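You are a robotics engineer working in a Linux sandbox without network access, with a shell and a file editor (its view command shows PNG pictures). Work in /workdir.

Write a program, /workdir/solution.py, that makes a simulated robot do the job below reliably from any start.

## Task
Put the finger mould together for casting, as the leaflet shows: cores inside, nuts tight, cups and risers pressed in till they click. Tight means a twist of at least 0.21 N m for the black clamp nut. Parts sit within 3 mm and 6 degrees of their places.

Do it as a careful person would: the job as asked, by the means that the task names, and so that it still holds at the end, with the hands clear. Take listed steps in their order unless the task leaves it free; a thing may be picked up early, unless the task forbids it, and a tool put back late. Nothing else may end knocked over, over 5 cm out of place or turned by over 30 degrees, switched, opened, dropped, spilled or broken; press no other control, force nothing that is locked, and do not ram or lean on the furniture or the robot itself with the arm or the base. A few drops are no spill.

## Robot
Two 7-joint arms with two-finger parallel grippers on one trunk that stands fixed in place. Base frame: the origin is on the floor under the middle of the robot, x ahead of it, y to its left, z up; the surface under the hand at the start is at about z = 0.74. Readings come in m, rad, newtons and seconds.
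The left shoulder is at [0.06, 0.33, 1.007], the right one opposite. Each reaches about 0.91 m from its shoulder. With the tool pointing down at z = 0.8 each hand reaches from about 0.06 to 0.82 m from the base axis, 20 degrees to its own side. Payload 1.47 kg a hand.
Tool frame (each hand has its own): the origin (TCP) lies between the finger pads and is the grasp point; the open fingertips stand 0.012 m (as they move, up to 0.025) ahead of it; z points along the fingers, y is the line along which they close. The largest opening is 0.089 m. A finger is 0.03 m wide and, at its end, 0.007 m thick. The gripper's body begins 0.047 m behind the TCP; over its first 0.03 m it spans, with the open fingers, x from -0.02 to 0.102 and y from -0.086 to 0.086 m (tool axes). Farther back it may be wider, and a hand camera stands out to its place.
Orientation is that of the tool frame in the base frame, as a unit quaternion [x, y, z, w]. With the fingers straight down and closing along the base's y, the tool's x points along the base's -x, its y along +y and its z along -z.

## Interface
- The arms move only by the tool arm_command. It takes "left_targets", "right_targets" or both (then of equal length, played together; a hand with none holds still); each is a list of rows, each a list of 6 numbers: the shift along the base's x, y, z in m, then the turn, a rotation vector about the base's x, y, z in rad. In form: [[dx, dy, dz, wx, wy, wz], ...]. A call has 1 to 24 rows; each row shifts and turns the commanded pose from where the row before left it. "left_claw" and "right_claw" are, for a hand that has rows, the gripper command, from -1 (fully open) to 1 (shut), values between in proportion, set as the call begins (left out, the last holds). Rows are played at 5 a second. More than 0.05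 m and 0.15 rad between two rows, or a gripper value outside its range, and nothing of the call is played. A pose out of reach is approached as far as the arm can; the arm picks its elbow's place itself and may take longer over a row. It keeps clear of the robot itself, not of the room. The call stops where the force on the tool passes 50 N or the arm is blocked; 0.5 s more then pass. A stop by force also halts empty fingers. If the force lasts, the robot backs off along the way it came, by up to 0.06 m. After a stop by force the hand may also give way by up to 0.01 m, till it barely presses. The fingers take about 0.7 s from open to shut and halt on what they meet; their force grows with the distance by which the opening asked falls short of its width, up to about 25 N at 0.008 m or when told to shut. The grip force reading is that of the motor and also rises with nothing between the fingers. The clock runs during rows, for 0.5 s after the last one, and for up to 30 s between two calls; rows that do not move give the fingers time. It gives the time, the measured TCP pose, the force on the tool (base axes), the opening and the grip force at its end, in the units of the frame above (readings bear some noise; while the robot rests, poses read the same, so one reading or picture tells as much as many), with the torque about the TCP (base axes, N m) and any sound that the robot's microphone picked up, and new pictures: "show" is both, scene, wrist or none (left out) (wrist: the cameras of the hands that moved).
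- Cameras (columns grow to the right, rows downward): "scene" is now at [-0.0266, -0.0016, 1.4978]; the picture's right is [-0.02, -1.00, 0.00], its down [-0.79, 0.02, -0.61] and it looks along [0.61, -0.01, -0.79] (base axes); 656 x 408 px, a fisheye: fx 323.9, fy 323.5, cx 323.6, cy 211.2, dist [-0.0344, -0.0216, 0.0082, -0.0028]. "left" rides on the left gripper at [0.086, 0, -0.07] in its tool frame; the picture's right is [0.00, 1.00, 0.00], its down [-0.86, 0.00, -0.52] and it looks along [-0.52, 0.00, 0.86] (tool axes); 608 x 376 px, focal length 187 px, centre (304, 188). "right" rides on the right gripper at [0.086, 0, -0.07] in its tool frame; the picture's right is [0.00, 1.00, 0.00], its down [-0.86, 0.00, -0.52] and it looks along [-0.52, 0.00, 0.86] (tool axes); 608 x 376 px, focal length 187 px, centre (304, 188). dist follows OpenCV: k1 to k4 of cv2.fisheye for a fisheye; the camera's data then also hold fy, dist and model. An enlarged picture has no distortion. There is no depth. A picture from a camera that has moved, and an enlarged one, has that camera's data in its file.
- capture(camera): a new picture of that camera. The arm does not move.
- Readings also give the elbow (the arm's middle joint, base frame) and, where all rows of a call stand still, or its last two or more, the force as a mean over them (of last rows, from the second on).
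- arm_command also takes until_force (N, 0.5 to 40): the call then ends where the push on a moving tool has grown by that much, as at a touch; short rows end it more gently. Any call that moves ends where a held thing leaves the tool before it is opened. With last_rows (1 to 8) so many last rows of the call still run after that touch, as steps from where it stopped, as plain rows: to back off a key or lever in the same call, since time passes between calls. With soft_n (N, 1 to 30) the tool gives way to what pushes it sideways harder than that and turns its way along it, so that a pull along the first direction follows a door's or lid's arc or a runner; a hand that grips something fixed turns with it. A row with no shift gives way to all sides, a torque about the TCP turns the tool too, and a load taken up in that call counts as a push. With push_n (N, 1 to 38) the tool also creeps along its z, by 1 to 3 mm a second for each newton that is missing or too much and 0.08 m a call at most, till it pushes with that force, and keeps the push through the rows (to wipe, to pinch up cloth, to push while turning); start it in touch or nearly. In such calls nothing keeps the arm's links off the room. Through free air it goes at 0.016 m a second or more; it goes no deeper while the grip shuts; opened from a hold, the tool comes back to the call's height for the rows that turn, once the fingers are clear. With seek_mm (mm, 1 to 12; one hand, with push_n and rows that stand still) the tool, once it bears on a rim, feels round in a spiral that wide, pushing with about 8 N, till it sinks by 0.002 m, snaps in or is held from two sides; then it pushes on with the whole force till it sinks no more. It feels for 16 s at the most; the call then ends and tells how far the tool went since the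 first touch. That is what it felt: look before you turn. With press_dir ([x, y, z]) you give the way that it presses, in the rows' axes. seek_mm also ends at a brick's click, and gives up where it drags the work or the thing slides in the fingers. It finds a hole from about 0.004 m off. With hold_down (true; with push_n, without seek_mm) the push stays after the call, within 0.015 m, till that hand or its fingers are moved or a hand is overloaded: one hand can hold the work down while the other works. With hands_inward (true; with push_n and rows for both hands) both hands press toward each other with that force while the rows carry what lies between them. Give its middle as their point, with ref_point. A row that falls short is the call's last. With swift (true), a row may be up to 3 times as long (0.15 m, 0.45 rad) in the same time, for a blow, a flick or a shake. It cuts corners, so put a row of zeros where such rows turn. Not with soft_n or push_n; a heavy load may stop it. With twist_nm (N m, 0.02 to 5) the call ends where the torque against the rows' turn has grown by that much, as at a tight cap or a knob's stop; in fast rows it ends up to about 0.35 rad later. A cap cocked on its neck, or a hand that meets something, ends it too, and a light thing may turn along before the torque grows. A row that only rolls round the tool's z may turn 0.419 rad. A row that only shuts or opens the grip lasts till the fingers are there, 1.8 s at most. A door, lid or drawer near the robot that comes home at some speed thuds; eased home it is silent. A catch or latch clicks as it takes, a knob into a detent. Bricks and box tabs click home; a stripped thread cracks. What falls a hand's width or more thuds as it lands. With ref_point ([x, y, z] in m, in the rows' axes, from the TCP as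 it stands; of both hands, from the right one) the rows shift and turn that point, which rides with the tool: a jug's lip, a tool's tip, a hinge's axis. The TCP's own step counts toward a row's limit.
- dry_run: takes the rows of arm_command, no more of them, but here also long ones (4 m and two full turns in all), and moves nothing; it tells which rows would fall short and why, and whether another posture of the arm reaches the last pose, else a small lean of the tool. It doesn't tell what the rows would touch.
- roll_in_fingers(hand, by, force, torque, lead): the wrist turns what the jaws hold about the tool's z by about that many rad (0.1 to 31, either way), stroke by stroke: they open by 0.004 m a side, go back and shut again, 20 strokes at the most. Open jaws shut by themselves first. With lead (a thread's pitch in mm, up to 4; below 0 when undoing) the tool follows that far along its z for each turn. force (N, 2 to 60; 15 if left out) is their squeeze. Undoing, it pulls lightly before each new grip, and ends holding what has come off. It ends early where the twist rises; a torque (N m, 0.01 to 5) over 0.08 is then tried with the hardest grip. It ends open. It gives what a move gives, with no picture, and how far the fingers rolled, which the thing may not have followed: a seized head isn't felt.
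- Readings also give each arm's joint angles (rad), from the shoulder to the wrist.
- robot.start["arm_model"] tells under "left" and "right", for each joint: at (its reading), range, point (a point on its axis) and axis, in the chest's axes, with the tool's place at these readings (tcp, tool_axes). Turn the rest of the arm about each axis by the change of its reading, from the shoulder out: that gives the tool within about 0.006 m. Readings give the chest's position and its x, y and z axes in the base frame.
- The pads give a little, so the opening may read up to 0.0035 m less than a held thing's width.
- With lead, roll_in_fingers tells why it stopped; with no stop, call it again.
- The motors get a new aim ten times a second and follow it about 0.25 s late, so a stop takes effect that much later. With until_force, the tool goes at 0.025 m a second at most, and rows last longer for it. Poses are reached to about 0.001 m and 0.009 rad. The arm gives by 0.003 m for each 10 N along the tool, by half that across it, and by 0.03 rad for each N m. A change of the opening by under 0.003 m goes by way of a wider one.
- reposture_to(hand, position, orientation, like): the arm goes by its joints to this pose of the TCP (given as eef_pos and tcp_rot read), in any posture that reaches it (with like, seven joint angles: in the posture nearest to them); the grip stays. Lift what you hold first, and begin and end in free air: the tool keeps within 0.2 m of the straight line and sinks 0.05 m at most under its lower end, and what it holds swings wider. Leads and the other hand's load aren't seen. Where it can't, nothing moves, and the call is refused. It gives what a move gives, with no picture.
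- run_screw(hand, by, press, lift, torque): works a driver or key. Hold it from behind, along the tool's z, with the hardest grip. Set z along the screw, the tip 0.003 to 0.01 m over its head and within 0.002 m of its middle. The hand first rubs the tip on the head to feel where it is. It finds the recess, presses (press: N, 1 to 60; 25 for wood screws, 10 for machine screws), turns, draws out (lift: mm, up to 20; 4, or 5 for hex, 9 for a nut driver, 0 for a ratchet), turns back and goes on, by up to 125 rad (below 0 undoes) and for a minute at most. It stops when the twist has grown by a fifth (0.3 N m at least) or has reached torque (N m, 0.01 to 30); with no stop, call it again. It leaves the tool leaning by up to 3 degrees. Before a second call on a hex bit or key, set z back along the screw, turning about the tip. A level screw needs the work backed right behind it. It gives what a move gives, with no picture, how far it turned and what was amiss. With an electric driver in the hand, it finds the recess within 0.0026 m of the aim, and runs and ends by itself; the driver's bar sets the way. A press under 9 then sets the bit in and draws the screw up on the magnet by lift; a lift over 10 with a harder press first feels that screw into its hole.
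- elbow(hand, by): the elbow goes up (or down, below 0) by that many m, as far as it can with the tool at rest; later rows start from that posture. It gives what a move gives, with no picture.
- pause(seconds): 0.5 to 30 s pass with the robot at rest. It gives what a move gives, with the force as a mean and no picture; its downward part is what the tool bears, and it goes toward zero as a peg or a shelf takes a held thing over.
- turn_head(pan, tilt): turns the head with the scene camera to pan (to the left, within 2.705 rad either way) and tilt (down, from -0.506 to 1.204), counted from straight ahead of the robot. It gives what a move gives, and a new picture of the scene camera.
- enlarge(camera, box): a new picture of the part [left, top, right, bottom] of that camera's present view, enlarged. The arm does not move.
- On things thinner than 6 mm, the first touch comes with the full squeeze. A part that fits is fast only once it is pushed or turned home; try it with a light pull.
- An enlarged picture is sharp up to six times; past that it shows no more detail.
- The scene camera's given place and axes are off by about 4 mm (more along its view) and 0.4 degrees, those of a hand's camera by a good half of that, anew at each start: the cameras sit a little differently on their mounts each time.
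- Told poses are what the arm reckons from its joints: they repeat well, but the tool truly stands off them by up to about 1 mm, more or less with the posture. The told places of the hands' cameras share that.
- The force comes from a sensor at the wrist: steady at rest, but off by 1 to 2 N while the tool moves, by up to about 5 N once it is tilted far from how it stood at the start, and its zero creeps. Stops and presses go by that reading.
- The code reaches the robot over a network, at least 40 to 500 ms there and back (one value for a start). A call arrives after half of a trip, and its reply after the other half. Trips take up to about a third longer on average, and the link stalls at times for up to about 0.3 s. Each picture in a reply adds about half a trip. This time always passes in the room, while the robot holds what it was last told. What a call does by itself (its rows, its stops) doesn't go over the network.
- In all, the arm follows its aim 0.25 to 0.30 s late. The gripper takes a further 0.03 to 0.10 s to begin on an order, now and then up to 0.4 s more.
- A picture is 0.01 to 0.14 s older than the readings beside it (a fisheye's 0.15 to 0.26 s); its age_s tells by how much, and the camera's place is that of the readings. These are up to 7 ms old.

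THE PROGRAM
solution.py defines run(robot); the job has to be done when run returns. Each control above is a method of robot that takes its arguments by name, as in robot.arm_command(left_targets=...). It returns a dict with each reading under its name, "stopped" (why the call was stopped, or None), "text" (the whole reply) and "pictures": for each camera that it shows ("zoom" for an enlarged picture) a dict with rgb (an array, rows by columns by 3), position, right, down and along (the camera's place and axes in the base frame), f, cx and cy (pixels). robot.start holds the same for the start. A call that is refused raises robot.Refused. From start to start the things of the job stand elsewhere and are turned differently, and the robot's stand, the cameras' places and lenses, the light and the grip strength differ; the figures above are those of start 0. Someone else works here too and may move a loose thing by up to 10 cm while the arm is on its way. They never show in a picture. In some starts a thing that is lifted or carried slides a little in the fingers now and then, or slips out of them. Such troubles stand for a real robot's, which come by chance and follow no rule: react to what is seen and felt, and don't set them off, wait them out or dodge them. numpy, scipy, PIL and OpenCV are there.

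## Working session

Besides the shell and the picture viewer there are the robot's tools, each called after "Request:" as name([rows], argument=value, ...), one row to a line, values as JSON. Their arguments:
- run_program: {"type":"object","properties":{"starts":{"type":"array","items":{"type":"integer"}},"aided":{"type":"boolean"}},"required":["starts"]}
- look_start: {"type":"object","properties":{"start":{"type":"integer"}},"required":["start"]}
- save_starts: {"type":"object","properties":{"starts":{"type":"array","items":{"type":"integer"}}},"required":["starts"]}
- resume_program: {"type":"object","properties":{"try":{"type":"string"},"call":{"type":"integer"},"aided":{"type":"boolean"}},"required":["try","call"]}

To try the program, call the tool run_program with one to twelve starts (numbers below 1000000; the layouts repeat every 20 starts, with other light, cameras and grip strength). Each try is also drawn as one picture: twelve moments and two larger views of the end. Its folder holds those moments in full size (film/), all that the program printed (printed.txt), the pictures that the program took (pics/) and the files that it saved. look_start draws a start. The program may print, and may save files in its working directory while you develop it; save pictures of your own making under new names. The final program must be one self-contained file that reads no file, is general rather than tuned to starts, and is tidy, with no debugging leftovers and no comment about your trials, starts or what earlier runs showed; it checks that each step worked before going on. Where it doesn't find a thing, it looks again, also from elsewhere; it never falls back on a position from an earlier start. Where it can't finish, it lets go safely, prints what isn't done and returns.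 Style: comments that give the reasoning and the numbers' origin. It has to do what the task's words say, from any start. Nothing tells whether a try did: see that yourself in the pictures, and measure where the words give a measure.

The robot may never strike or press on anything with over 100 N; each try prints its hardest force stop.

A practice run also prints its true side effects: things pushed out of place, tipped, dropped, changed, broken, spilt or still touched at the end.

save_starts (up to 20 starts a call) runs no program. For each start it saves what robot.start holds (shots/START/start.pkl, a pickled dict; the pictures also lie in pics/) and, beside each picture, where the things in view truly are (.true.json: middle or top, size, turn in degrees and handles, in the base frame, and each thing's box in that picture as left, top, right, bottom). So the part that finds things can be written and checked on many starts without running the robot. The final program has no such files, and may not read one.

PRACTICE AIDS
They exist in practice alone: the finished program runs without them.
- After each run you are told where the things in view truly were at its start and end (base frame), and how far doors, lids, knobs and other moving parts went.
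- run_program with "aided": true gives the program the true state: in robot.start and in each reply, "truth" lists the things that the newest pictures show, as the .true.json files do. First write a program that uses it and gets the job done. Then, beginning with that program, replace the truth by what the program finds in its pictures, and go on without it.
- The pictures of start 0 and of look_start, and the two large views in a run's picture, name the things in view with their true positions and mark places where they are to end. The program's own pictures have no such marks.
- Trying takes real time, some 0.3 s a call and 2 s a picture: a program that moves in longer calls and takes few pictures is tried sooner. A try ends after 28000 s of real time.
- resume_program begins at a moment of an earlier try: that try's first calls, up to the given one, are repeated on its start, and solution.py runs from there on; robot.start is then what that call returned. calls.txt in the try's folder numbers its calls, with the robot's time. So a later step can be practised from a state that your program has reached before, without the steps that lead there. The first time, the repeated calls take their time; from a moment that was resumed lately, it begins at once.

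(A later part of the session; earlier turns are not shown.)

```bash
cd /workdir; cat src/g_room.py
```

```text
# ---------------------------------------------------------------------------
# What is known of the table, and how it is kept up to date.
# ---------------------------------------------------------------------------

COUNTS = {ORANGE: 1, GREY: 1, DOWEL: 2, CORE: 3, WASHER: 2, NUT: 2, CUP: 3, RISER: 3}
# The stretch of table that the arms can reach.
NEAR_RIGHT, FAR_LEFT = np.array([0.17, -0.52]), np.array([0.84, 0.68])
# The share of its edges that must show in a close view for a thing to count as seen.
SEEN = 0.55


def fisheye_pixel(picture, point):
    q = np.array([picture[axis] for axis in ("right", "down", "along")]) @ (point - picture["position"])
    angle = np.arctan2(np.hypot(q[0], q[1]), q[2])
    bent = angle * (1 + np.dot(picture["dist"], angle ** np.array([2, 4, 6, 8])))
    return [picture["cx"], picture["cy"]] + picture["f"] * bent * unit(q[:2])


def match(thing, view, others):
    """Fit a thing in a close view, from starts around where it is expected; the nearest good fit counts."""
    shape, starts = thing.shape, [thing.pose]
    step, rings = (6 * MM, 2) if shape.radius > 0.05 and shape is not CORE else (3 * MM, 1)
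    if thing.eye is not None and rings == 1:
        # From afar it can't be told on which level a part stands that is close to an edge.
        levels = np.unique(np.round(Terrain(others).under(thing.skin, 3) - thing.skin[:, 2].min(), 3))
        starts += [slid(thing.pose, thing.middle, thing.eye, rise) for rise in levels if 2 * MM < abs(rise) < 0.025][:3]
        if shape is not CORE and thing.pose[2, 2] < 0.9:
            starts.insert(0, flat(*thing.middle[:2], bottom(shape, thing.pose)))
    fits = []
    for x, y in sorted(product(range(-rings, rings + 1), repeat=2), key=np.linalg.norm):
        fits += [settle(Thing(shape, shifted(T, step * np.array([x, y, 0]))), [view], others, step) for T in starts]
        if best(fits).score > 0.8:
            break
    found = settle(best(fits), [view], others, 1.5 * MM)
    if shape is NUT:
        found = best([settle(Thing(NUT, found.pose @ flat(0, 0, 0, yaw)), [view], others, 1.5 * MM) for yaw in (0, 0.26, -0.26)])
    if found.score < 0.65:
        # It may rest askew on something.
        askew = [fit(shape, shifted(found.pose, rise * EZ), [view], 0.006, 0.2, 4 * MM, others=others) for rise in (0, 4 * MM)]
        found = best(askew) if best(askew).score > found.score + 0.15 else found
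    return found


def roll_merit(core, view, others):
    return 2 * core.score + fit(CORE_HEAD, core.pose, [view], 0.3 * MM, 0.01, 1.5 * MM, others=[core, *others]).score


class Room:
    def __init__(self, robot):
        state = dict(robot.start)
        self.robot, self.hands = robot, {name: Hand(robot, name, state) for name in SHOULDERS}
        self.fixtures, self.loose, self.refuted, self.vacated = [], [], [], []
        # The mould: its pose, its parts with their poses in its frame, and the same as things in the room.
        self.mould, self.built, self.assembly = None, [(PLATE, np.eye(4))], []
        # The head camera's true pose is its told one, moved by this.
        self.stand = np.eye(4)

    @property
    def things(self):
        return self.fixtures + self.assembly + self.loose

    def terrain(self, without=()):
        return Terrain([thing for thing in self.things if thing not in without])

    def around(self, thing):
        """The things that may hide a part of this one."""
        return [other for other in self.things if other is not thing and other.shape is not LEAFLET
                and np.min(other.shape.distance(carry(inverse(other.pose), thing.corners))) < 0.04]

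    @property
    def top(self):
        """Which of the mould's parts is the uppermost of the three big ones."""
        return max(k for k, (shape, _) in enumerate(self.built) if shape in (PLATE, ORANGE, GREY))

    def set_mould(self, T):
        """Take the mould's pose from that of its top. The plate is alike both ways round, so it is
        counted such that the cores' heads point to the robot, or else to its left."""
        yaw = yaw_of(T)
        if self.top == 0 and np.cos(yaw - (-1.9 if self.mould is None else yaw_of(self.mould))) < 0:
            yaw += np.pi
        self.mould = flat(T[0, 3], T[1, 3], TABLE, yaw)
        self.assembly = [Thing(shape, self.mould @ place) for shape, place in self.built]

    def add(self, shape, place):
        self.built.append((shape, place))
        self.assembly.append(Thing(shape, self.mould @ place))

    def replace(self, old, new):
        for things in (self.fixtures, self.loose):
            if old in things:
                things[things.index(old)] = new

    def outstanding(self, shape):
        """How many of these parts are neither in the mould nor in a hand."""
        held = [hand.load.shape for hand in self.hands.values() if hand.load]
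        return COUNTS[shape] - ([built for built, _ in self.built] + held).count(shape)

    def use(self, name):
        """The named hand; the other one makes way."""
        for hand in self.hands.values():
            if hand.name != name:
                hand.park(self.terrain())
        self.hands[name].raise_elbow(0.06)
        return self.hands[name]

    def vantage(self, point, height, across=None, backs=(0.0, 0.04, 0.09)):
        """Bring a hand over a point, if need be with this direction running across its picture.
        The hand may stand back from the point; by 0.086 m, its camera is straight above it."""
        yaws = np.arange(12) * np.pi / 6 if across is None else np.arctan2(across[0], -across[1]) + np.array([0, np.pi])
        options, terrain = [], self.terrain()
        for hand, yaw, back in product(self.hands.values(), yaws, backs):
            T = hand.above(upright(point - back * heading(yaw), yaw), height, terrain)
            cost = Posture(hand.shoulder, T).strain + 20 * (back + T[2, 3]) + 2 * gap(hand.pose, T)[0]
            options.append((cost, hand.name, T))
        cost, name, T = min(options, key=lambda option: option[0])
        if np.isinf(cost):
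            raise Mishap("no hand can look there")
        self.use(name).travel(T, terrain, OPEN)
        return self.hands[name]

    def survey(self):
        """Take stock of the whole table with the head camera, from eight enlarged pictures."""
        for hand in self.hands.values():
            hand.park(self.terrain())
        head, views = self.robot.turn_head(pan=0.15, tilt=1.0)["pictures"]["scene"], []
        for (x, half), y in product(((0.33, 62), (0.62, 54)), (-0.3, -0.02, 0.26, 0.54)):
            u, v = fisheye_pixel(head, np.array([x, y, TABLE + 0.01]))
            reply = self.robot.enlarge(camera="scene", box=[int(k) for k in (u - half, v - half, u + half, v + half)])
            views.append(View(reply["pictures"]["zoom"], self.stand))
        self.take_stock(mosaic(views, NEAR_RIGHT, FAR_LEFT))

    def take_stock(self, view):
        search, fixtures, loose = Search(view), [], []
        top, place = self.built[self.top]
        for shape in (RACK, ORANGE, GREY, PLATE, BLOCK):
            if shape is top:
                found = search.large(shape, place[2, 3])
                if found and (self.mould is None or gap(found.pose, self.mould @ place)[0] > 4 * MM):
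                    self.set_mould(found.pose)
            elif shape in (RACK, BLOCK):
                fixtures.append(search.large(shape))
            elif shape is not PLATE and self.outstanding(shape):
                loose.append(search.large(shape))
        if self.mould is None:
            raise Mishap("the clamp plate isn't to be seen")
        fixtures, loose = [thing for thing in fixtures if thing], [thing for thing in loose if thing]
        leaflet = search.leaflet(self.mould[0, 3] + 0.06)
        bases = fixtures + loose + self.assembly
        loose += self.parts(search, {shape: self.outstanding(shape) for shape in COUNTS}, bases, self.assembly)
        fixtures += search.clutter(fixtures[0]) if fixtures and fixtures[0].shape is RACK else []
        for thing in fixtures + loose + [leaflet] * bool(leaflet):
            thing.eye = view.eye
        self.fixtures = self.merged(self.fixtures, fixtures + [leaflet] * bool(leaflet), lambda shape: shape in (RACK, BLOCK, LEAFLET))
        self.loose = self.merged(self.loose, loose, self.outstanding)

    def parts(self, search, wanted, bases, known):
        """The cores and small parts in a search, other than the known ones."""
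        for thing in known:
            if thing.shape not in (PLATE, ORANGE, GREY, RACK):
                search.claim(thing, True)
        bars, found = search.blue_bars(), []
        for kinds in ((NUT, RISER), (CUP, WASHER, DOWEL)):
            found += search.small({shape: wanted[shape] for shape in kinds if wanted.get(shape)}, bases, self.refuted)
        return found + search.cores(bars, wanted.get(CORE, 0), bases + found)

    @staticmethod
    def merged(old, new, count):
        """The new things; but a close sighting stays if it still fits, and so does a thing that was overlooked."""
        def same(a, b):
            reach = 0.015 if a.shape is CORE else 0.004
            axis = 1 if a.shape.radius > 0.05 else 2
            return a.shape is b.shape and np.linalg.norm(a.middle - b.middle) < reach and a.pose[:3, axis] @ b.pose[:3, axis] > 0.98

        things = [next((known for known in old if known.eye is None and same(known, thing)), thing) for thing in new]
        for known in old:
            alike = [thing for thing in things if thing.shape is known.shape]
            if len(alike) < count(known.shape) and all(np.linalg.norm(thing.middle - known.middle) > 0.02 for thing in alike):
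                things.append(known)
        return things

    def align(self):
        """The head camera's given pose is off by mm. Close looks at the big things tell by how much."""
        afar, close = [], []
        big = [thing for thing in self.things if thing.shape in (PLATE, ORANGE, GREY, RACK, BLOCK)]
        eye = next(thing.eye for thing in self.things if thing.eye is not None)
        for thing in sorted(big, key=lambda thing: -thing.middle[1]):
            hand = self.vantage(thing.middle, 0.06 + 0.8 * thing.shape.radius)
            found = match(thing, hand.look(thing.corners, 16), self.around(thing))
            if found.score > SEEN:
                afar.append(thing.pose[:3, 3])
                close.append(found.pose[:3, 3])
                self.set_mould(found.pose) if thing.shape is PLATE else self.replace(thing, found)

        def stand(x):
            return shifted(turned(np.eye(4), x[3:], eye), x[:3])

        def truly(points, T):
            start, rays = carry(T, eye), (points - eye) @ T[:3, :3].T
            return start + rays * (points[:, 2:] - start[2]) / rays[:, 2:]

        def misfit(x):
            off = truly(np.reshape(afar, (-1, 3)), stand(x)) - np.reshape(close, (-1, 3))
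            return np.r_[off[:, :2].ravel() / MM, x[:3] / 0.005, x[3:] / 0.007]

        self.stand = stand(optimize.least_squares(misfit, np.zeros(6), loss="soft_l1", f_scale=2, x_scale=0.005).x)
        for thing in [thing for thing in self.things if thing.eye is not None]:
            by = truly(thing.middle[None], self.stand)[0] - thing.middle
            self.replace(thing, Thing(thing.shape, shifted(thing.pose, by), thing.score, carry(self.stand, eye)))

    def search_near(self, hand, centre, half, grain=0.55 * MM):
        """A search in what a hand's camera sees of a square of the table."""
        square = centre * [1, 1, 0] + [(x, y, z) for x, y, z in product((-half, half), (-half, half), (TABLE, TABLE + 0.03))]
        view = hand.look(square)
        view.blinds += [Thing(hand.load.shape, view.tool @ inverse(hand.load.G))] if hand.load else []
        return Search(mosaic([view], centre[:2] - 1.3 * half, centre[:2] + 1.3 * half, grain))

    def find_near(self, hand, shape, centre, half):
        """Add what a hand's camera finds there of this kind of part. Returns whether there was any."""
        search = self.search_near(hand, centre, half)
        if shape in (ORANGE, GREY):
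            found = [thing for thing in [search.large(shape)] if thing]
        else:
            known = [thing for thing in self.things if np.linalg.norm(thing.middle - centre) < 2 * half + thing.shape.radius]
            bases = [thing for thing in known if thing.shape.radius > 0.05 and thing.shape is not LEAFLET]
            found = self.parts(search, {shape: 1}, bases, known)
        found = [thing for thing in found if thing.score > SEEN]
        self.loose += [Thing(shape, thing.pose, thing.score, search.view.eye) for thing in found]
        return bool(found)

    def comb(self, shape):
        """Look for a part with the hands' cameras, which see what is hidden from the head."""
        for y, x in product(np.arange(0.54, -0.45, -0.19), (0.29, 0.47, 0.65)):
            centre = np.array([x, y, TABLE])
            try:
                if self.find_near(self.vantage(centre, 0.16), shape, centre, 0.11):
                    return
            except Mishap:
                continue

    def inspect(self, core):
        """A core's height, slant and roll only show from close by. Returns the core as it lies, or None."""
        view, plan = (self.vantage(core.middle, 0.07, core.pose[:3, 1], backs).look(core.corners, 20)
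                      for backs in ((-0.02, 0.01, 0.03), (0.07, 0.09)))
        ends = carry(core.pose, np.outer([-0.5, 0.5], EY) * CORE_LENGTH)
        poses = np.array(core_poses(*ends, core.eye, 7 * MM) + [core.pose])
        within = cv2.distanceTransform(paints(view.rgb)["blue"], cv2.DIST_L2, 3)
        within = np.minimum(within, 3 * MM * view.f / np.linalg.norm(view.eye - core.middle))
        merit = lookup(within, view.project(carry_each(poses, np.outer(np.linspace(-0.064, 0.064, 33), EY)))).mean(1)
        others, fits = self.around(core), []
        for _ in range(4):
            T = poses[merit.argmax()]
            merit[np.abs(poses[:, :3, 3] - T[:3, 3]).max(1) < 3.5 * MM] = -1
            fits += [settle(Thing(CORE, R), [view]) for R in rolled(T)]
        # The ribs look much alike any way up, but the head sits 2 mm off the axis: the slanted view shows
        # whether it is high or low, and the one from above whether it is to one side.
        fits = [settle(Thing(CORE, R), [view], others, 2 * MM) for R in rolled(best(fits).pose)]
        merits = [roll_merit(found, view, others) + roll_merit(settle(found, [plan], others), plan, others) for found in fits]
        return self.confirm(core, fits[np.argmax(merits)])

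    def sight(self, hand, thing):
        """Look closely at a part, and at its neighbours. Returns the part as it lies, or None."""
        near = [other for other in self.loose if other.eye is not None and other.shape.radius < 0.05
                and np.linalg.norm(other.middle - thing.middle) < 0.05 and other is not thing]
        view = hand.look(np.vstack([part.corners for part in [thing] + near]), 12)
        for other in near:
            found = match(other, view, self.around(other))
            if found.score > 0.7 and len(view.edges(other.shape, found.pose)[0]) > 40:
                self.replace(other, grounded(found, view.eye, self.around(other)))
        others = self.around(thing)
        return self.confirm(thing, grounded(match(thing, view, others), view.eye, others))

    def confirm(self, thing, found):
        if found.score < SEEN:
            self.loose.remove(thing)
            self.refuted.append(thing)
            return None
        self.replace(thing, found)
        return found

    def sight_mould(self, hand, rough=False):
        """Find the mould from where the hand is. Returns whether it was near to where it was expected.
        A rough view, past a half in the hand, errs by up to 3 mm and only tells whether it has been moved."""
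        top, place = self.assembly[self.top], self.built[self.top][1]
        view = hand.look(top.corners)
        view.blinds += [Thing(hand.load.shape, view.tool @ inverse(hand.load.G))] if hand.load else []
        found = match(top, view, self.assembly[self.top + 1:])
        if found.score > SEEN:
            if not rough or np.abs(found.corners - top.corners).max() > 4 * MM:
                self.set_mould(found.pose)
            return True
        hand.lift(0.1)
        found = self.search_near(hand, top.middle, 0.22, 1.1 * MM).large(top.shape, place[2, 3])
        if not found:
            raise Mishap("the mould isn't where it was")
        self.set_mould(found.pose)
        return False

    def spots(self, without, shunning):
        """Free, level places on the table or the rack's board, away from these points. The table's edges
        aren't known, so only the stretch between the big things counts."""
        feet = [carry(thing.pose, [(0, -0.2, 0), (0, 0.2, 0)]) if thing.shape is LEAFLET else thing.middle + 0.7 * (thing.corners - thing.middle)
                for thing in self.things + self.vacated if thing.shape in (PLATE, ORANGE, GREY, RACK, BLOCK, LEAFLET)]
        inside = np.zeros(Terrain.SIZE, np.uint8)
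        cv2.fillConvexPoly(inside, cv2.convexHull((np.vstack(feet)[:, :2] / MM - Terrain.FIRST)[:, ::-1].astype(np.int32)), 1)
        heights = self.terrain(without).map(0)
        even = (cv2.morphologyEx(heights, cv2.MORPH_GRADIENT, disc(1)) < 0.3 * MM) & (heights < TABLE + 9.6 * MM)
        room = cv2.distanceTransform(inside * even, cv2.DIST_L2, 3)
        for point, radius in shunning:
            cv2.circle(room, (point[:2] / MM - Terrain.FIRST)[::-1].astype(int).tolist(), int(radius / MM), 0, -1)
        spots = []
        while room.max() > 24 and len(spots) < 30:
            i, j = np.unravel_index(room.argmax(), room.shape)
            spots.append(np.r_[(Terrain.FIRST + [i, j]) * MM, heights[i, j]])
            cv2.circle(room, (int(j), int(i)), 60, 0, -1)
        return spots
```

```bash
cd /workdir; cat src/h_job.py
```

```text
# ---------------------------------------------------------------------------
# The job.
# ---------------------------------------------------------------------------

class Step:
    """A step of the leaflet: the parts' places in the mould's frame, and how far over its place a part first
    meets its hole or stud (all in mm)."""

    def __init__(self, shape, places, height, entry):
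        self.shape, self.entry = shape, entry * MM
        self.places = [pose(np.array([x, y, height]) * MM) for x, y in places]


# Cores lie with 1.3 mm between their heads and the halves, so that the grey half can come down past the heads.
LEAFLET_STEPS = [(ORANGE, [(0, 0)], 10, 56), (DOWEL, DOWEL_HOLES, 10, 16), (CORE, [(x, -8.9) for x in LANES], 26, 5),
                 (GREY, [(0, 0)], 26, 40), (WASHER, STUDS, 42, 24), (NUT, STUDS, 51, 15),
                 (CUP, CUP_HOLES, 35.5, 6.5), (RISER, RISER_HOLES, 35, 7)]
# A nut slides down its stud until it is this far over its seat; the studs are M8, with a pitch of 1.25 mm.
THREAD_START, PITCH = 7.8 * MM, 1.25
# The task asks for 0.21 N m; the rest allows for the error of the wrist's sensor.
TIGHT = 0.3
# A part counts as home within this height of its place: half of what the task allows.
HOME = 1.5 * MM
MOST_MISHAPS = 10


def rests_on(upper, lower):
    """Whether a part of one thing lies over another, so that the other can't be lifted."""
    skin = upper.skin
    roof = Terrain([lower]).under(skin)
    over = roof > TABLE + MM
    return over.sum() > 2 and np.all(skin[over, 2] > roof[over] - 2.5 * MM)


class Job:
    def __init__(self, robot):
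        self.robot, self.room = robot, Room(robot)
        self.steps = [Step(*step) for step in LEAFLET_STEPS]
        # Tool poses that have gone wrong, with a cost for trying them again.
        self.shunned = []
        # Whether the table must be looked at anew.
        self.stale = False

    @property
    def carrier(self):
        return next((hand for hand in self.room.hands.values() if hand.load), None)

    def begin(self):
        for hand in self.room.hands.values():
            if not hand.calibrate():
                hand.park(self.room.terrain())
                hand.calibrate()
        self.room.survey()
        self.room.align()

    def do(self, step):
        """Fill the places of one step. After a mishap the table is looked at anew."""
        mishaps = 0
        while step.places:
            try:
                self.advance(step, mishaps)
            except Mishap as mishap:
                mishaps += 1
                print(f"{step.shape.name}: {mishap}")
                if mishaps > MOST_MISHAPS:
                    raise
                self.stale = True

    def advance(self, step, mishaps):
        room = self.room
        if self.carrier:
            self.put_away(self.carrier)
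        if self.stale or len(self.parts(step)) < len(step.places):
            self.stale = False
            room.survey()
        if not self.parts(step) or mishaps % 4 == 3:
            room.comb(step.shape)
        for core in [part for part in room.loose if part.shape is CORE and part.eye is not None]:
            if not room.inspect(core) and step.shape is CORE:
                raise Mishap("a core isn't where it seemed to be")
        if not self.parts(step):
            raise Mishap("none is to be seen")
        part, place = self.choose(step)
        if place is None:
            self.move_aside(part)
        else:
            self.bring(part, step, place)

    def parts(self, step):
        return [part for part in self.room.loose if part.shape is step.shape]

    def planner(self, shape, place, without=(), shunning=()):
        room = self.room
        goal = None if place is None else room.mould @ place
        return Planner(shape, goal, room.terrain(without), lambda: room.spots(without, shunning), self.shunned)

    def shut_in(self, part):
        """Whether the mould, as it grows until this part's turn, will leave the hand no good room to take it."""
        room = self.room
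        if np.min(GREY.distance(carry(inverse(room.mould), part.skin))) > 0.06:
            return False
        earlier = takewhile(lambda step: step.shape is not part.shape, self.steps)
        coming = [Thing(step.shape, room.mould @ place) for step in earlier for place in step.places]
        now, then = (Planner(part.shape, None, Terrain(room.fixtures + room.assembly + more), None, ()).grasps(part.pose)[0].min()
                     for more in ([], coming))
        return then > max(CROWDING[0], now + CROWDING[1])

    def burdens(self, part, place=None):
        """The loose parts that lie on this one, or where it is to go."""
        fitted = np.empty((0, 3)) if place is None else Thing(part.shape, self.room.mould @ place).skin
        return [other for other in self.room.loose if other is not part
                and (rests_on(other, part) or np.any(Terrain([other]).under(fitted, 2) > fitted[:, 2] - MM))]

    def crowders(self, part, place=None):
        """The loose parts that are in the way of what a hand would do if none of them were there."""
        planner = self.planner(part.shape, place, self.room.loose)
        take = planner.take(part.pose)
        moves = (take, planner.put(take.hand, take.grip)) if np.isfinite(take.cost) else ()
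        return [other for move in moves for other in self.room.loose if other is not part
                and crowding(move.tool[None], move.grip, SLACK_TO_TAKE, Terrain([other]))[0] > CROWDING[1]]

    def movable(self, parts, depth=2):
        """One of these parts that can be moved; failing that, one that is in their way; or None."""
        for part in parts:
            if not self.burdens(part) and np.isfinite(self.planner(part.shape, None, [part]).take(part.pose).cost):
                return part
        hindering = [other for part in parts for other in self.burdens(part) + self.crowders(part)] if depth else []
        return self.movable(hindering, depth - 1) if hindering else None

    def choose(self, step):
        """The next part and its place; or, with no place, a part that is in the way."""
        parts, places = self.parts(step), step.places
        costs = np.array([[self.planner(step.shape, place, [part]).take(part.pose).cost + 50 * bool(self.burdens(part, place))
                           for place in places] for part in parts])
        count = min(costs.shape)
        pairings = [list(zip(rows, columns)) for rows in permutations(range(len(parts)), count)
                    for columns in permutations(range(len(places)), count)]
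        pairs = min(pairings, key=lambda pairs: sum(min(costs[pair], 1e3) for pair in pairs))
        # Of the best pairing, a lying part goes first, while the mould still has room for a leaning hand.
        i, k = min(pairs, key=lambda pair: costs[pair] - 15 * (step.shape is not CORE and parts[pair[0]].pose[2, 2] < 0.7))
        hindering = self.burdens(parts[i], places[k]) + list(filter(self.shut_in, self.room.loose))
        if np.isinf(costs[i, k]):
            hindering += [other for part in parts for other in self.crowders(part, places[k])]
        other = self.movable(hindering)
        if other:
            return other, None
        if np.isinf(costs[i, k]):
            self.shunned.clear()
            raise Mishap("no hand can get at it")
        return parts[i], places[k]

    def move_aside(self, part):
        print(f"moving a {part.shape.name} out of the way")
        shunning = [(part.middle, 0.1), (self.room.mould[:3, 3], 0.16 + part.shape.radius)]
        hand = self.take(part, None, shunning)
        self.set_down(hand, self.planner(part.shape, None, (), shunning).put(hand.name, hand.load.grip))

    def put_away(self, hand):
        hand.lift(0.03)
        self.set_down(hand, self.planner(hand.load.shape, None).put(hand.name, hand.load.grip))

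    def bring(self, part, step, place):
        """Take a part to its place, over as many changes of grip as that needs."""
        if part.shape in (ORANGE, GREY):
            # A half hides what is under it, so the mould is looked at beforehand, by the hand that will bring it.
            planner = self.planner(part.shape, place, [part])
            move = planner.take(part.pose)
            hand, terrain = self.room.use(move.hand), self.room.terrain()
            hand.travel(hand.above(planner.put(move.hand, move.grip).tool, step.entry + 0.012, terrain), terrain, OPEN)
            self.room.sight_mould(hand)
        for _ in range(6):
            hand = self.take(part, place)
            for _ in range(3):
                move = self.planner(part.shape, place).put(hand.name, hand.load.grip)
                if not move.final:
                    part = self.set_down(hand, move)
                    break
                if self.put_in(hand, move, step):
                    self.room.add(step.shape, place)
                    step.places[:] = [other for other in step.places if other is not place]
                    print(f"{step.shape.name} is in place")
                    return
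            else:
                raise Mishap("the mould wasn't found")
        raise Mishap("no good grip was found")

    def reachable(self, hand, move, onward=None):
        """Ask the arm itself; what it can't do is left out of later plans."""
        stops = [shifted(move.tool, 0.05 * EZ), move.tool]
        for last in (move, onward) if onward else (move,):
            stops += [] if last is move else [stops[0], shifted(last.tool, 0.05 * EZ), last.tool]
            if not hand.reaches(stops):
                hand.raise_elbow(0.01)
                if not hand.reaches(stops):
                    self.shunned.append((hand.name, last.tool, np.inf))
                    return False
        return True

    def take(self, part, place, shunning=()):
        """Look at a part from over its grasp, take it and lift it clear. Returns the hand."""
        room, shape, looked = self.room, part.shape, None
        if shape is CORE and part.eye is not None:
            part = room.inspect(part)
            if part is None:
                raise Mishap("it isn't where it seemed to be")
        for _ in range(12):
            planner = self.planner(shape, place, [part], shunning)
            move = planner.take(part.pose)
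            if np.isinf(move.cost):
                raise Mishap("no hand can get at it")
            hand = room.use(move.hand)
            if not self.reachable(hand, move, planner.put(move.hand, move.grip)):
                continue
            if looked is hand:
                break
            hand.travel(hand.above(move.tool, 0.05, room.terrain()), room.terrain(), OPEN)
            seen = room.sight(hand, part)
            if seen:
                part, looked = seen, hand
            elif shape.radius < 0.05 and room.find_near(hand, shape, part.middle, 0.05):
                part = room.loose[-1]
            else:
                self.shunned.append((hand.name, move.tool, 1))
                raise Mishap("it isn't where it seemed to be")
        else:
            raise Mishap("no grasp is in reach")
        terrain, grip = room.terrain(), move.grip
        opening = grip.width + 2 * SLACK_TO_TAKE
        hand.travel(shifted(move.tool, (hand.aim[2, 3] - move.tool[2, 3]) * EZ), terrain, opening)
        hand.go(shifted(move.tool, 0.022 * EZ))
        hand.play(steps(hand.aim, move.tool, 4 * MM), until_force=TOUCH)
        if hand.pose[2, 3] < move.tool[2, 3] + 2 * MM:
            hand.claw(0)
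        if not -4 * MM < hand.opening - grip.width < 3.2 * MM:
            self.shunned.append((hand.name, move.tool, 3))
            self.let_go(hand, opening)
            room.replace(part, Thing(shape, part.pose, part.score, carry(hand.pose, hand.camera[:3, 3])))
            raise Mishap("the fingers didn't close on it")
        # The pads centre the part and square it up; it keeps its place along and across them.
        off = inverse(move.tool) @ hand.pose
        hand.load = Load(shape, grip, grip.G @ pose(off[:3, 3] * [1, 0, 1], turn(rotvec(off[:3, :3]) * EY)))
        room.loose.remove(part)
        room.vacated.append(part)
        hand.lift(max(0.02, hand.lack(hand.aim[None], room.terrain(), 15 * MM)[0]))
        return hand

    def let_go(self, hand, opening):
        hand.load = None
        hand.claw(opening)
        hand.lift(max(0.05, hand.lack(hand.aim[None], self.room.terrain(), 10 * MM)[0]))

    def find_in_hand(self, hand):
        """Measure how the part sits between the pads. One camera tells its distance badly, so it is
        taken to be where it was gripped, unless it fits the picture clearly better as having slid."""
        load = hand.load
        view = hand.look(Thing(load.shape, hand.pose @ inverse(load.G)).corners)
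        T, axes, pads = view.tool @ inverse(load.G), view.tool[:3, :3], carry(load.G, 0.018 * EZ)
        found = fit(load.shape, T, [view], (1 * MM, 0.4 * MM, 0.4 * MM), (0.01, 0.02, 0.01), 2 * MM, axes, pads)
        if found.score < 0.85:
            starts = [shifted(turned(T, axes[:, 1] * pitch, carry(T, pads)), -drop * EZ)
                      for pitch in (0, 0.06, -0.06, 0.14, -0.14) for drop in (0, 3 * MM, 6 * MM)]
            slipped = best([fit(load.shape, start, [view], (3 * MM, 0.4 * MM, 2 * MM), (0.01, 0.08, 0.01), 3 * MM, axes, pads)
                            for start in starts])
            found = slipped if slipped.score > found.score + 0.06 else found
        if found.score > 0.4:
            load.G = inverse(found.pose) @ view.tool

    def lower(self, hand, T, entry, beyond=1.5 * MM):
        """Feel down to the tool pose T, most slowly where the part enters. Returns how far short it ends."""
        start, mouth, inside, end = (shifted(T, height * EZ) for height in (entry + 8 * MM, entry + 2 * MM, max(entry - 3 * MM, 0), -beyond))
        hand.go(start)
        hand.play(steps(start, mouth, 2 * MM) + steps(mouth, inside, MM) + steps(inside, end, 3 * MM if entry > 0.01 else MM), until_force=TOUCH)
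        return hand.pose[2, 3] - T[2, 3]

    def set_down(self, hand, move):
        """Leave the load on a free place. Returns it as a thing."""
        room, load = self.room, hand.load
        if np.isinf(move.cost):
            raise Mishap("there is no free place to set it down")
        hand.travel(hand.above(move.tool, 0.02, room.terrain()), room.terrain())
        self.find_in_hand(hand)
        if self.lower(hand, move.T @ load.G, 0, 3 * MM) > 5 * MM:
            self.shunned.append((hand.name, move.tool, np.inf))
            raise Mishap("something stands where it was to be set down")
        T = levelled(load.shape, move.T)
        part = Thing(load.shape, shifted(T, (bottom(load.shape, move.T) - bottom(load.shape, T)) * EZ))
        # A core tips off its head or rolls as it is let go, so how it lies has to be seen anew.
        part.eye = part.middle + EZ if load.shape is CORE else None
        room.loose.append(part)
        self.let_go(hand, load.grip.width + 2 * SLACK_TO_LEAVE)
        return part

    def put_in(self, hand, move, step):
        """Fit the load into the mould. Returns False, with the part still held, if the mould has been moved."""
        room, load, shape = self.room, hand.load, step.shape
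        place = inverse(room.mould) @ move.T
        for attempt in range(4):
            terrain = room.terrain()
            hover = hand.above(room.mould @ place @ load.grip.G, step.entry + 0.012, terrain)
            asides = [hand.above(shifted(hover, side * 0.16 * room.mould[:3, 1]), 0, terrain) for side in (1, -1)]
            aside = min(asides, key=lambda T: Posture(hand.shoulder, T).strain + 30 * T[2, 3] + 3 * T[0, 3])
            hand.travel(aside if shape in (ORANGE, GREY) else hover, terrain)
            if not room.sight_mould(hand, rough=shape in (ORANGE, GREY)):
                return False
            if shape in (ORANGE, GREY):
                hand.travel(hand.above(room.mould @ place @ load.grip.G, step.entry + 0.012, room.terrain()), room.terrain())
            self.find_in_hand(hand)
            T, hand.sounds = room.mould @ place @ load.G, ""
            short = self.lower(hand, T, step.entry, 0.5 * MM if shape is CORE else 1.5 * MM)
            touch, wanted = short, THREAD_START + 2.5 * MM if shape is NUT else 3.5 * MM if shape in (CUP, RISER) else HOME
            for _ in range(2 if shape is not CORE and attempt else 1 if shape is not CORE else 0):
                if short > wanted and "snap" not in hand.sounds:
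                    hand.play([hand.aim] * 2, push_n=6, seek_mm=3 + attempt // 2, press_dir=[0, 0, -1])
                    short = hand.pose[2, 3] - T[2, 3]
            if short < wanted or "snap" in hand.sounds:
                if shape is NUT:
                    self.tighten(hand, T)
                if shape not in (CUP, RISER) or self.press(hand):
                    self.let_go(hand, load.grip.width + 2 * SLACK_TO_LEAVE)
                    self.check(hand, shape, place)
                    return True
            print(f"the {shape.name} didn't go home; it stopped {short / MM:.1f} mm short")
            # Where a peg met the top of the mould tells how far down it sits in the fingers.
            if shape in (DOWEL, CUP, RISER) and abs(touch - step.entry) < 5 * MM:
                load.G = shifted(load.G, (touch - step.entry) * EZ)
            hand.lift(max(hover[2, 3] - hand.aim[2, 3], 5 * MM))
        self.shunned.append((hand.name, move.tool, 3))
        raise Mishap("it wouldn't go in")

    def press(self, hand):
        """Press a cup or a riser in until it clicks."""
        for force in (12, 22):
            hand.play(steps(hand.aim, shifted(hand.aim, -(3 + 0.3 * force) * MM * EZ), MM), until_force=force)
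            if "snap" in hand.sounds:
                return True
        return False

    def tighten(self, hand, T):
        """Spin a nut down. The tool follows the thread, so its height tells whether the nut stopped on its seat."""
        hand.load = None
        for _ in range(6):
            reply = hand.call("roll_in_fingers", hand=hand.name, by=31, force=15, torque=TIGHT, lead=PITCH)
            hand.aim = hand.pose
            if "torque asked for" in (reply["stopped"] or ""):
                return
        self.let_go(hand, 0.04)
        raise Mishap("the nut didn't come tight")

    def check(self, hand, shape, place):
        """See that a part has stayed in its place; if it hasn't, it counts as loose again."""
        room = self.room
        meant = Thing(shape, room.mould @ place)
        view = hand.look(meant.corners)
        loose = 2 * MM if shape is CORE else (0.7 * MM, 0.7 * MM, 3 * MM)
        starts = [meant.pose @ T for rise in (0, 3 * MM) for T in spun(pose(rise * EZ), 4 if shape is NUT else 1, np.pi / 4)]
        found = best([fit(shape, T, [view], loose, (0.04, 0.04, 0.1), 2 * MM, others=room.assembly) for T in starts])
        off, angle = np.linalg.norm(found.middle - meant.middle), np.linalg.norm(between(found.pose[:3, 2], EZ))
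        if found.score < 0.35:
            raise Mishap("it isn't to be seen in its place")
        if off > 2.6 * MM or angle > 0.07:
            room.loose.append(found)
            raise Mishap(f"it lies {off / MM:.1f} mm and {np.degrees(angle):.0f} degrees off its place")

    def end(self):
        """Set down what is still held, and take the hands away."""
        for action in [lambda: self.carrier and self.put_away(self.carrier)] + [lambda hand=hand: hand.park(self.room.terrain()) for hand in self.room.hands.values()]:
            try:
                action()
            except (Mishap, self.robot.Refused) as trouble:
                print(f"while clearing away: {trouble}")


def run(robot):
    job = Job(robot)
    try:
        job.begin()
        for step in job.steps:
            job.do(step)
    except (Mishap, robot.Refused) as trouble:
        print(f"giving up: {trouble}")
    job.end()
    left = [f"{len(step.places)} x {step.shape.name}" for step in job.steps if step.places]
    print("not done: " + ", ".join(left) if left else "the mould is together")
```

```bash
cd /workdir; cat src/e_arm.py src/a_geometry.py
```

```text
# ---------------------------------------------------------------------------
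# The arms.
# ---------------------------------------------------------------------------

DOWN = np.diag([-1.0, 1.0, -1.0])
OPEN = 0.0888
SHOULDERS = {"left": np.array([0.06, 0.33, 1.007]), "right": np.array([0.06, -0.33, 1.007])}
# Link sizes, from the joint axes in robot.start["arm_model"].
UPPER_ARM, FOREARM, FOREARM_KINK, WRIST_BACK, WRIST_SIDE = 0.2977, 0.3512, 0.2225, 0.2468, 0.076
# The force reading wanders by 1 to 2 N each way in a move, so 5 N is the lightest sure touch.
TOUCH = 5


class Mishap(Exception):
    """A step didn't go as meant. It is tried again from what is then seen."""


def ahead(opening):
    """How far the fingertips stand ahead of the TCP: the fingers swing on links."""
    return np.interp(opening, [0, 0.011, 0.027, 0.044, 0.067, 0.089], [0.0245, 0.0251, 0.0251, 0.0239, 0.0197, 0.0124])


def upright(p, yaw):
    """A tool pose with the fingers straight down and the camera on the side given by yaw."""
    return pose(p, turn(EZ * (yaw + np.pi)) @ DOWN)


@lru_cache(None)
def gripper(shut, opened):
    """Points on the gripper (tool frame) as it goes between two openings, and the room to leave under each."""
    def strip(a, b, xs, room, step):
        line = np.linspace(a, b, int(np.linalg.norm(np.subtract(b, a)) / step) + 2)
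        return [(x, side * y, z, room) for y, z in line for x in xs for side in (1, -1)]

    w, tip = opened / 2 / MM, ahead(shut) / MM
    rows = strip((shut / 2 / MM, tip), (w + 7, tip), np.linspace(-15.5, 15.5, 7), 0.7, 4)
    for y in (w, w + 7):
        rows += strip((y, tip - 3), (y, tip - 40), (-15.5, 15.5), 0.7, 6)
    rows += strip((w + 13.5, tip - 8.5), (w + 34, tip - 60), (-8, 8), 0.7, 6)
    rows += strip((w + 34, tip - 60), (54 + 0.72 * w, -41 - 0.44 * w), (-12, 12), 4, 6)
    rows += strip((0, -47), (51, -47), (-20, 0, 18, 37), 5, 12) + strip((0, -62), (17, -62), (55, 70, 89, 108), 5, 12)
    rows += strip((51, -47), (51, -165), (-24, 38), 8, 20) + strip((0, -105), (17, -105), (108,), 5, 12)
    # The wrist stands out to a side that changes with the posture, so it counts as a disc.
    rows += [(*115 * heading(a)[:2], -250, 15) for a in np.arange(24) * np.pi / 12]
    rows = np.array(rows) * MM
    return rows[:, :3], rows[:, 3]


class Jaws:
    """The edges of the fully open fingers that their own camera sees. They tell how it sits on its mount."""
    LINES = np.array([[(-11, 44.4, 10.45), (12, 44.4, 10.45)], [(-14.86, 44.4, 8), (-14.86, 44.4, -22)],
                      [(15.25, 51.4, 9), (15.25, 51.4, -4)], [(13, 47.5, 12.15), (13, 50.3, 12.15)],
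                      [(7, 58.47, 1), (7, 58.47, -20)]]) * MM

    def __init__(self):
        ends = np.vstack([self.LINES, self.LINES * [1, -1, 1]])
        self.points = np.vstack([np.linspace(a, b, 12) for a, b in ends])
        self.tangents = np.repeat(unit(ends[:, 1] - ends[:, 0]), 12, 0)
        self.middle, self.radius = self.points.mean(0), 0.05

    def outline(self, eye):
        return self.points, self.tangents, np.ones(len(self.points))


class Posture:
    """How an arm with its elbow at the top holds each of some tool poses."""

    def __init__(self, shoulder, tools):
        p, x, z = tools[..., :3, 3], tools[..., :3, 0], tools[..., :3, 2]
        forearm = unit((p - shoulder) * [1, 1, 0])
        for _ in range(10):
            self.side = unit(forearm - z * dot(forearm, z))
            span = p - WRIST_BACK * z - WRIST_SIDE * self.side - shoulder
            length, self.out = np.sqrt(dot(span, span)), unit(span * [1, 1, 0])
            fold = np.arccos(np.clip((length ** 2 + FOREARM ** 2 - UPPER_ARM ** 2) / (2 * length * FOREARM), -1, 1))
            pitch = np.arcsin(span[..., 2:] / length) - fold - FOREARM_KINK
            forearm = self.out * np.cos(pitch) + EZ * np.sin(pitch)
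        under = self.out * np.sin(pitch) - EZ * np.cos(pitch)
        self.span = length[..., 0]
        self.swivel = np.arctan2(dot(z, np.cross(forearm, under)), dot(z, under))[..., 0]
        self.bend = np.arccos(np.clip(dot(forearm, z), -1, 1))[..., 0]
        self.roll = -np.arctan2(dot(np.cross(self.side, x), z), dot(self.side, x))[..., 0]

    @property
    def strain(self):
        """A cost that grows toward the stretched arm (0.649 m), the last joint's ends and the straight wrist."""
        roll, swivel = np.abs(self.roll), np.abs(self.swivel)
        cost = (40 * np.maximum(self.span - 0.6, 0) + 30 * np.maximum(0.3 - self.span, 0) + 0.1 * roll
                + 1.5 * np.maximum(roll - 1.8, 0) + 4 * np.maximum(0.6 - self.bend, 0) + 2 * np.maximum(swivel - 1.2, 0))
        return np.where((self.span < 0.64) & (self.span > 0.19) & (roll < 2.6) & (self.bend > 0.35) & (swivel < 1.9), cost, np.inf)


def blend(A, B, share):
    return shifted(turned(A, share * rotvec(B[:3, :3] @ A[:3, :3].T)), share * (B[:3, 3] - A[:3, 3]))


def steps(A, B, step):
    """Even rows from A to B."""
    count = int(np.ceil(max(gap(A, B)[0] / step, gap(A, B)[1] / 0.1, 0.5)))
    return [blend(A, B, (k + 1) / count) for k in range(count)]


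def paced(way):
    """Rows along a way, at nine tenths of the longest row allowed, with a soft start and end."""
    effort = np.r_[0, np.cumsum([max(d / 0.045, a / 0.135, 1e-9) for d, a in map(gap, way, way[1:])])]
    if effort[-1] < 0.15:
        return [way[-1]]
    count = int(np.ceil(effort[-1])) + 2
    speed = np.minimum(3, np.minimum(np.arange(1, count + 1), np.arange(count, 0, -1)))
    marks = np.interp(np.cumsum(speed) / speed.sum() * effort[-1], effort, np.arange(len(way)))
    return [blend(way[int(k)], way[min(int(k) + 1, len(way) - 1)], k % 1) for k in marks]


class Load:
    """What a hand holds: the part's shape, the grip that was meant, and the tool's pose G in the part's frame."""

    def __init__(self, shape, grip, G):
        self.shape, self.grip, self.G = shape, grip, G


class Hand:
    def __init__(self, robot, name, state):
        self.robot, self.name, self.state = robot, name, state
        self.shoulder, self.load, self.sounds = SHOULDERS[name], None, ""
        # Rows are steps of the commanded pose, which no reading tells; it is reckoned here.
        self.aim = self.pose
        self.rest = upright((0.22, 0.72 * np.sign(self.shoulder[1]), 1.05), 0)
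        # The camera in the tool frame: as the robot tells it (a running mean), and as it truly sits.
        self.told, self.sightings = inverse(self.pose) @ View(state["pictures"][name]).told, 1
        self.camera = self.told

    def read(self, key):
        return np.array(self.state[f"{self.name}_{key}"])

    @property
    def pose(self):
        return pose(self.read("eef_pos"), Rotation.from_quat(self.read("tcp_rot")).as_matrix())

    @property
    def opening(self):
        return float(self.read("opening"))

    def call(self, control, **arguments):
        reply = getattr(self.robot, control)(**arguments)
        self.state.update(reply)
        self.sounds += str(reply.get("heard") or "")
        return reply

    def rows(self, chain):
        return {f"{self.name}_targets": [[*map(float, B[:3, 3] - A[:3, 3]), *map(float, rotvec(B[:3, :3] @ A[:3, :3].T))]
                                         for A, B in zip(chain, chain[1:])]}

    def play(self, poses, opening=None, **feel):
        """Go through these poses. A stop is a mishap, unless the call is one that feels for something."""
        claw = {} if opening is None else {f"{self.name}_claw": float(np.clip(1 - 2 * opening / OPEN, -1, 1))}
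        for first in range(0, len(poses), 24):
            chain = [self.aim, *poses[first:first + 24]]
            reply = self.call("arm_command", **self.rows(chain), **claw, **feel)
            self.aim, claw = chain[-1], {}
            if reply["stopped"] or "push_n" in feel:
                self.aim = self.pose
                break
            # The joints stick by up to 1 mm, at random; only a share of what is read is drift of the reckoning.
            self.aim = blend(self.aim, self.pose, 0.35 if gap(self.aim, self.pose)[0] < 4 * MM else 1)
        if self.load and self.opening < 0.55 * self.load.grip.width:
            name, self.load = self.load.shape.name, None
            raise Mishap(f"the {name} has left the fingers")
        if reply["stopped"] and not feel:
            raise Mishap(f"the {self.name} hand was stopped: {reply['stopped']}")
        return reply

    def go(self, T, opening=None):
        self.play(paced([self.aim, T]), opening)

    def claw(self, opening):
        self.play([self.aim], opening)

    def lift(self, height):
        """Straight up; slowly over the first 12 mm, where the fingers or their load are still among things."""
        clear = shifted(self.aim, min(height, 12 * MM) * EZ)
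        self.play(steps(self.aim, clear, 4 * MM) + paced([clear, shifted(self.aim, height * EZ)]))

    def sweep(self, A, B, count=60):
        """Poses from A to B that pass the shoulder at a distance and turn the last joint within its range."""
        s = np.linspace(0, 1, count)[:, None]
        rolls = Posture(self.shoulder, np.array([A, B])).roll
        if A is self.aim:
            now = self.read("joint angles")[6] * np.sign(self.shoulder[1])
            rolls[0] = now + wrap(rolls[0] - now)
        tools = np.tile(np.eye(4), (count, 1, 1))
        p = A[:3, 3] + s * (B[:3, 3] - A[:3, 3])
        out = (p - self.shoulder) * [1, 1, 0]
        radius = np.sqrt(dot(out, out))
        tools[:, :3, 3] = p + unit(out) * np.maximum(min(0.35, radius[0, 0], radius[-1, 0]) - radius, 0)
        z = tools[:, :3, 2] = unit(A[:3, 2] + s * (B[:3, 2] - A[:3, 2]))
        side, roll = Posture(self.shoulder, tools).side, rolls[0] + s * (rolls[1] - rolls[0])
        x = tools[:, :3, 0] = side * np.cos(roll) - np.cross(z, side) * np.sin(roll)
        tools[:, :3, 1] = np.cross(z, x)
        return tools

    def lack(self, tools, terrain, clear):
        """How much higher each tool pose must be for the hand and its load to clear the terrain by that much."""
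        widths = [self.load.grip.width] if self.load else [0.0, OPEN / 2, OPEN]
        points = [gripper(width, width)[0] for width in widths]
        points += [carry(inverse(self.load.G), self.load.shape.skin)] if self.load else []
        points = carry_each(tools, np.vstack(points))
        return np.max(terrain.under(points, -1) + clear - points[..., 2], 1)

    def above(self, T, height, terrain):
        """The pose over T by that height, or by as much more as clears the terrain."""
        return shifted(T, max(height, self.lack(T[None], terrain, 10 * MM)[0]) * EZ)

    def travel(self, T, terrain, opening=None):
        """To T, 25 mm clear of all things (10 mm on a short way), and no higher: what slips out shouldn't fall far."""
        way = self.sweep(self.aim, T)
        short = gap(self.aim, T)[0] < 0.03 and gap(self.aim, T)[1] < 0.3
        need = way[:, 2, 3] + self.lack(way, terrain, 10 * MM if short else 25 * MM)
        along = np.cumsum([0] + [d + 0.1 * a for d, a in map(gap, way, way[1:])])
        ramps = need - 0.6 * np.maximum(np.abs(along[:, None] - along) - 0.04, 0)
        way[:, 2, 3] = np.maximum(way[:, 2, 3], ramps.max(1))
        self.play(paced([self.aim, way[0]]) + paced(way) + paced([way[-1], T]), opening)
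        for again in (True, False):
            distance, angle = gap(self.pose, T)
            if distance < 4 * MM and angle < 0.03:
                return
            if again and distance < 0.05:
                self.raise_elbow()
                self.go(T)
        raise Mishap(f"the {self.name} hand fell short of its aim")

    def park(self, terrain):
        """Out of the other hand's way, and out of the head camera's view of the table."""
        if gap(self.pose, self.rest)[0] > 0.02:
            self.travel(self.rest, terrain, None if self.load else OPEN)

    def raise_elbow(self, beyond=0.0):
        """The elbow drifts as the arm works, but poses are planned with it at the top."""
        out = Posture(self.shoulder, self.pose).out
        if abs(np.cross(out, self.read("elbow") - self.shoulder)[2]) > beyond:
            self.call("elbow", hand=self.name, by=0.2)

    def reaches(self, stops):
        """Whether the arm itself says that it can go through these poses."""
        chain = [self.aim]
        for T in stops:
            chain += [T] if gap(chain[-1], T)[1] < 0.01 else list(self.sweep(chain[-1], T, 9)[1:])
        try:
            return "fall short" not in self.robot.dry_run(**self.rows(chain))["text"]
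        except self.robot.Refused:
            return False

    def look(self, points, margin=8):
        """An enlarged view (six times at the most) that takes in these points."""
        q = carry(inverse(self.pose @ self.camera), points)
        half = np.array([304, 188])
        uv = half + 187 * q[:, :2] / np.maximum(q[:, 2:], 0.01)
        low, high = np.clip([uv.min(0) - margin, uv.max(0) + margin], 0, 2 * half)
        reach = half * np.clip(np.max((high - low) / half / 2), 1 / 6, 1)
        middle = np.clip((low + high) / 2, reach, 2 * half - reach)
        reply = self.call("enlarge", camera=self.name, box=[int(v) for v in (*(middle - reach), *(middle + reach))])
        view = View(reply["pictures"]["zoom"])
        # The camera's told pose is finer than the tool's reading, so the tool's pose is taken from it.
        self.sightings += 1
        self.told = blend(self.told, inverse(self.pose) @ view.told, 1 / self.sightings)
        view.tool = view.told @ inverse(self.told)
        view.frame = view.tool @ self.camera
        # The pads swell round what they hold, and hide up to a millimetre of it on each side.
        tip = pose((0, self.opening / 2 - 1.2 * MM * bool(self.load), ahead(self.opening)))
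        view.blinds = [Thing(FINGER, view.tool @ tip), Thing(FINGER, view.tool @ flat(0, 0, 0, np.pi) @ tip), Thing(PALM, view.tool)]
        return view

    def calibrate(self):
        """Find the camera's true pose from the open fingers. Returns whether they were seen well."""
        jaws = Thing(Jaws(), self.pose)
        view = self.look(carry(self.pose, jaws.shape.points), 20)
        view.blinds, jaws.pose = [], view.tool
        for reach in (6 * MM, 2 * MM):
            jaws = fit(jaws.shape, jaws.pose, [view], 0.004, 0.006, reach, pivot=self.camera[:3, 3], prior=view.tool)
        if jaws.score > 0.7:
            self.camera = inverse(jaws.pose) @ view.frame
        return jaws.score > 0.7
from functools import cached_property, lru_cache
from itertools import permutations, product, takewhile

import cv2
import numpy as np
from scipy import ndimage, optimize
from scipy.spatial.transform import Rotation

MM = 0.001
EX, EY, EZ = np.eye(3)
TABLE = 0.740


# ---------------------------------------------------------------------------
# Poses are 4 x 4 matrices, in metres, in the base frame unless named otherwise.
# ---------------------------------------------------------------------------

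def unit(v):
    v = np.asarray(v, float)
    return v / np.maximum(np.linalg.norm(v, axis=-1, keepdims=True), 1e-12)


def dot(a, b):
    return np.sum(a * b, -1, keepdims=True)


def turn(rotvec):
    return cv2.Rodrigues(np.asarray(rotvec, float))[0]


def rotvec(R):
    return Rotation.from_matrix(R).as_rotvec()


def pose(p=(0, 0, 0), R=np.eye(3)):
    T = np.eye(4)
    T[:3, :3], T[:3, 3] = R, p
    return T


def flat(x, y, z, yaw=0.0):
    return pose((x, y, z), turn(EZ * yaw))


def inverse(T):
    return pose(-T[:3, :3].T @ T[:3, 3], T[:3, :3].T)


def carry(T, points):
    return np.asarray(points) @ T[:3, :3].T + T[:3, 3]


def carry_each(poses, points):
    return points @ np.swapaxes(poses[:, :3, :3], 1, 2) + poses[:, None, :3, 3]


def shifted(T, by):
    return pose(T[:3, 3] + by, T[:3, :3])


def turned(T, by, about=None):
    about = T[:3, 3] if about is None else about
    R = turn(by)
    return pose(about + R @ (T[:3, 3] - about), R @ T[:3, :3])


def yaw_of(T):
    return np.arctan2(T[1, 0], T[0, 0])


def wrap(angle):
    return (angle + np.pi) % (2 * np.pi) - np.pi


def heading(angle):
    return np.array([np.cos(angle), np.sin(angle), 0.0])


def slid(T, point, eye, rise):
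    """T moved along the eye's line of sight to point, until it stands higher by rise."""
    return shifted(T, (point - eye) * rise / (point[2] - eye[2]))


def between(a, b):
    """The smallest turn, as a rotation vector, that takes direction a to b."""
    axis = np.cross(a, b)
    return unit(axis) * np.arctan2(np.linalg.norm(axis), np.dot(a, b))


def gap(A, B):
    """Distance and angle between two poses."""
    return np.linalg.norm(A[:3, 3] - B[:3, 3]), np.linalg.norm(rotvec(A[:3, :3] @ B[:3, :3].T))
```

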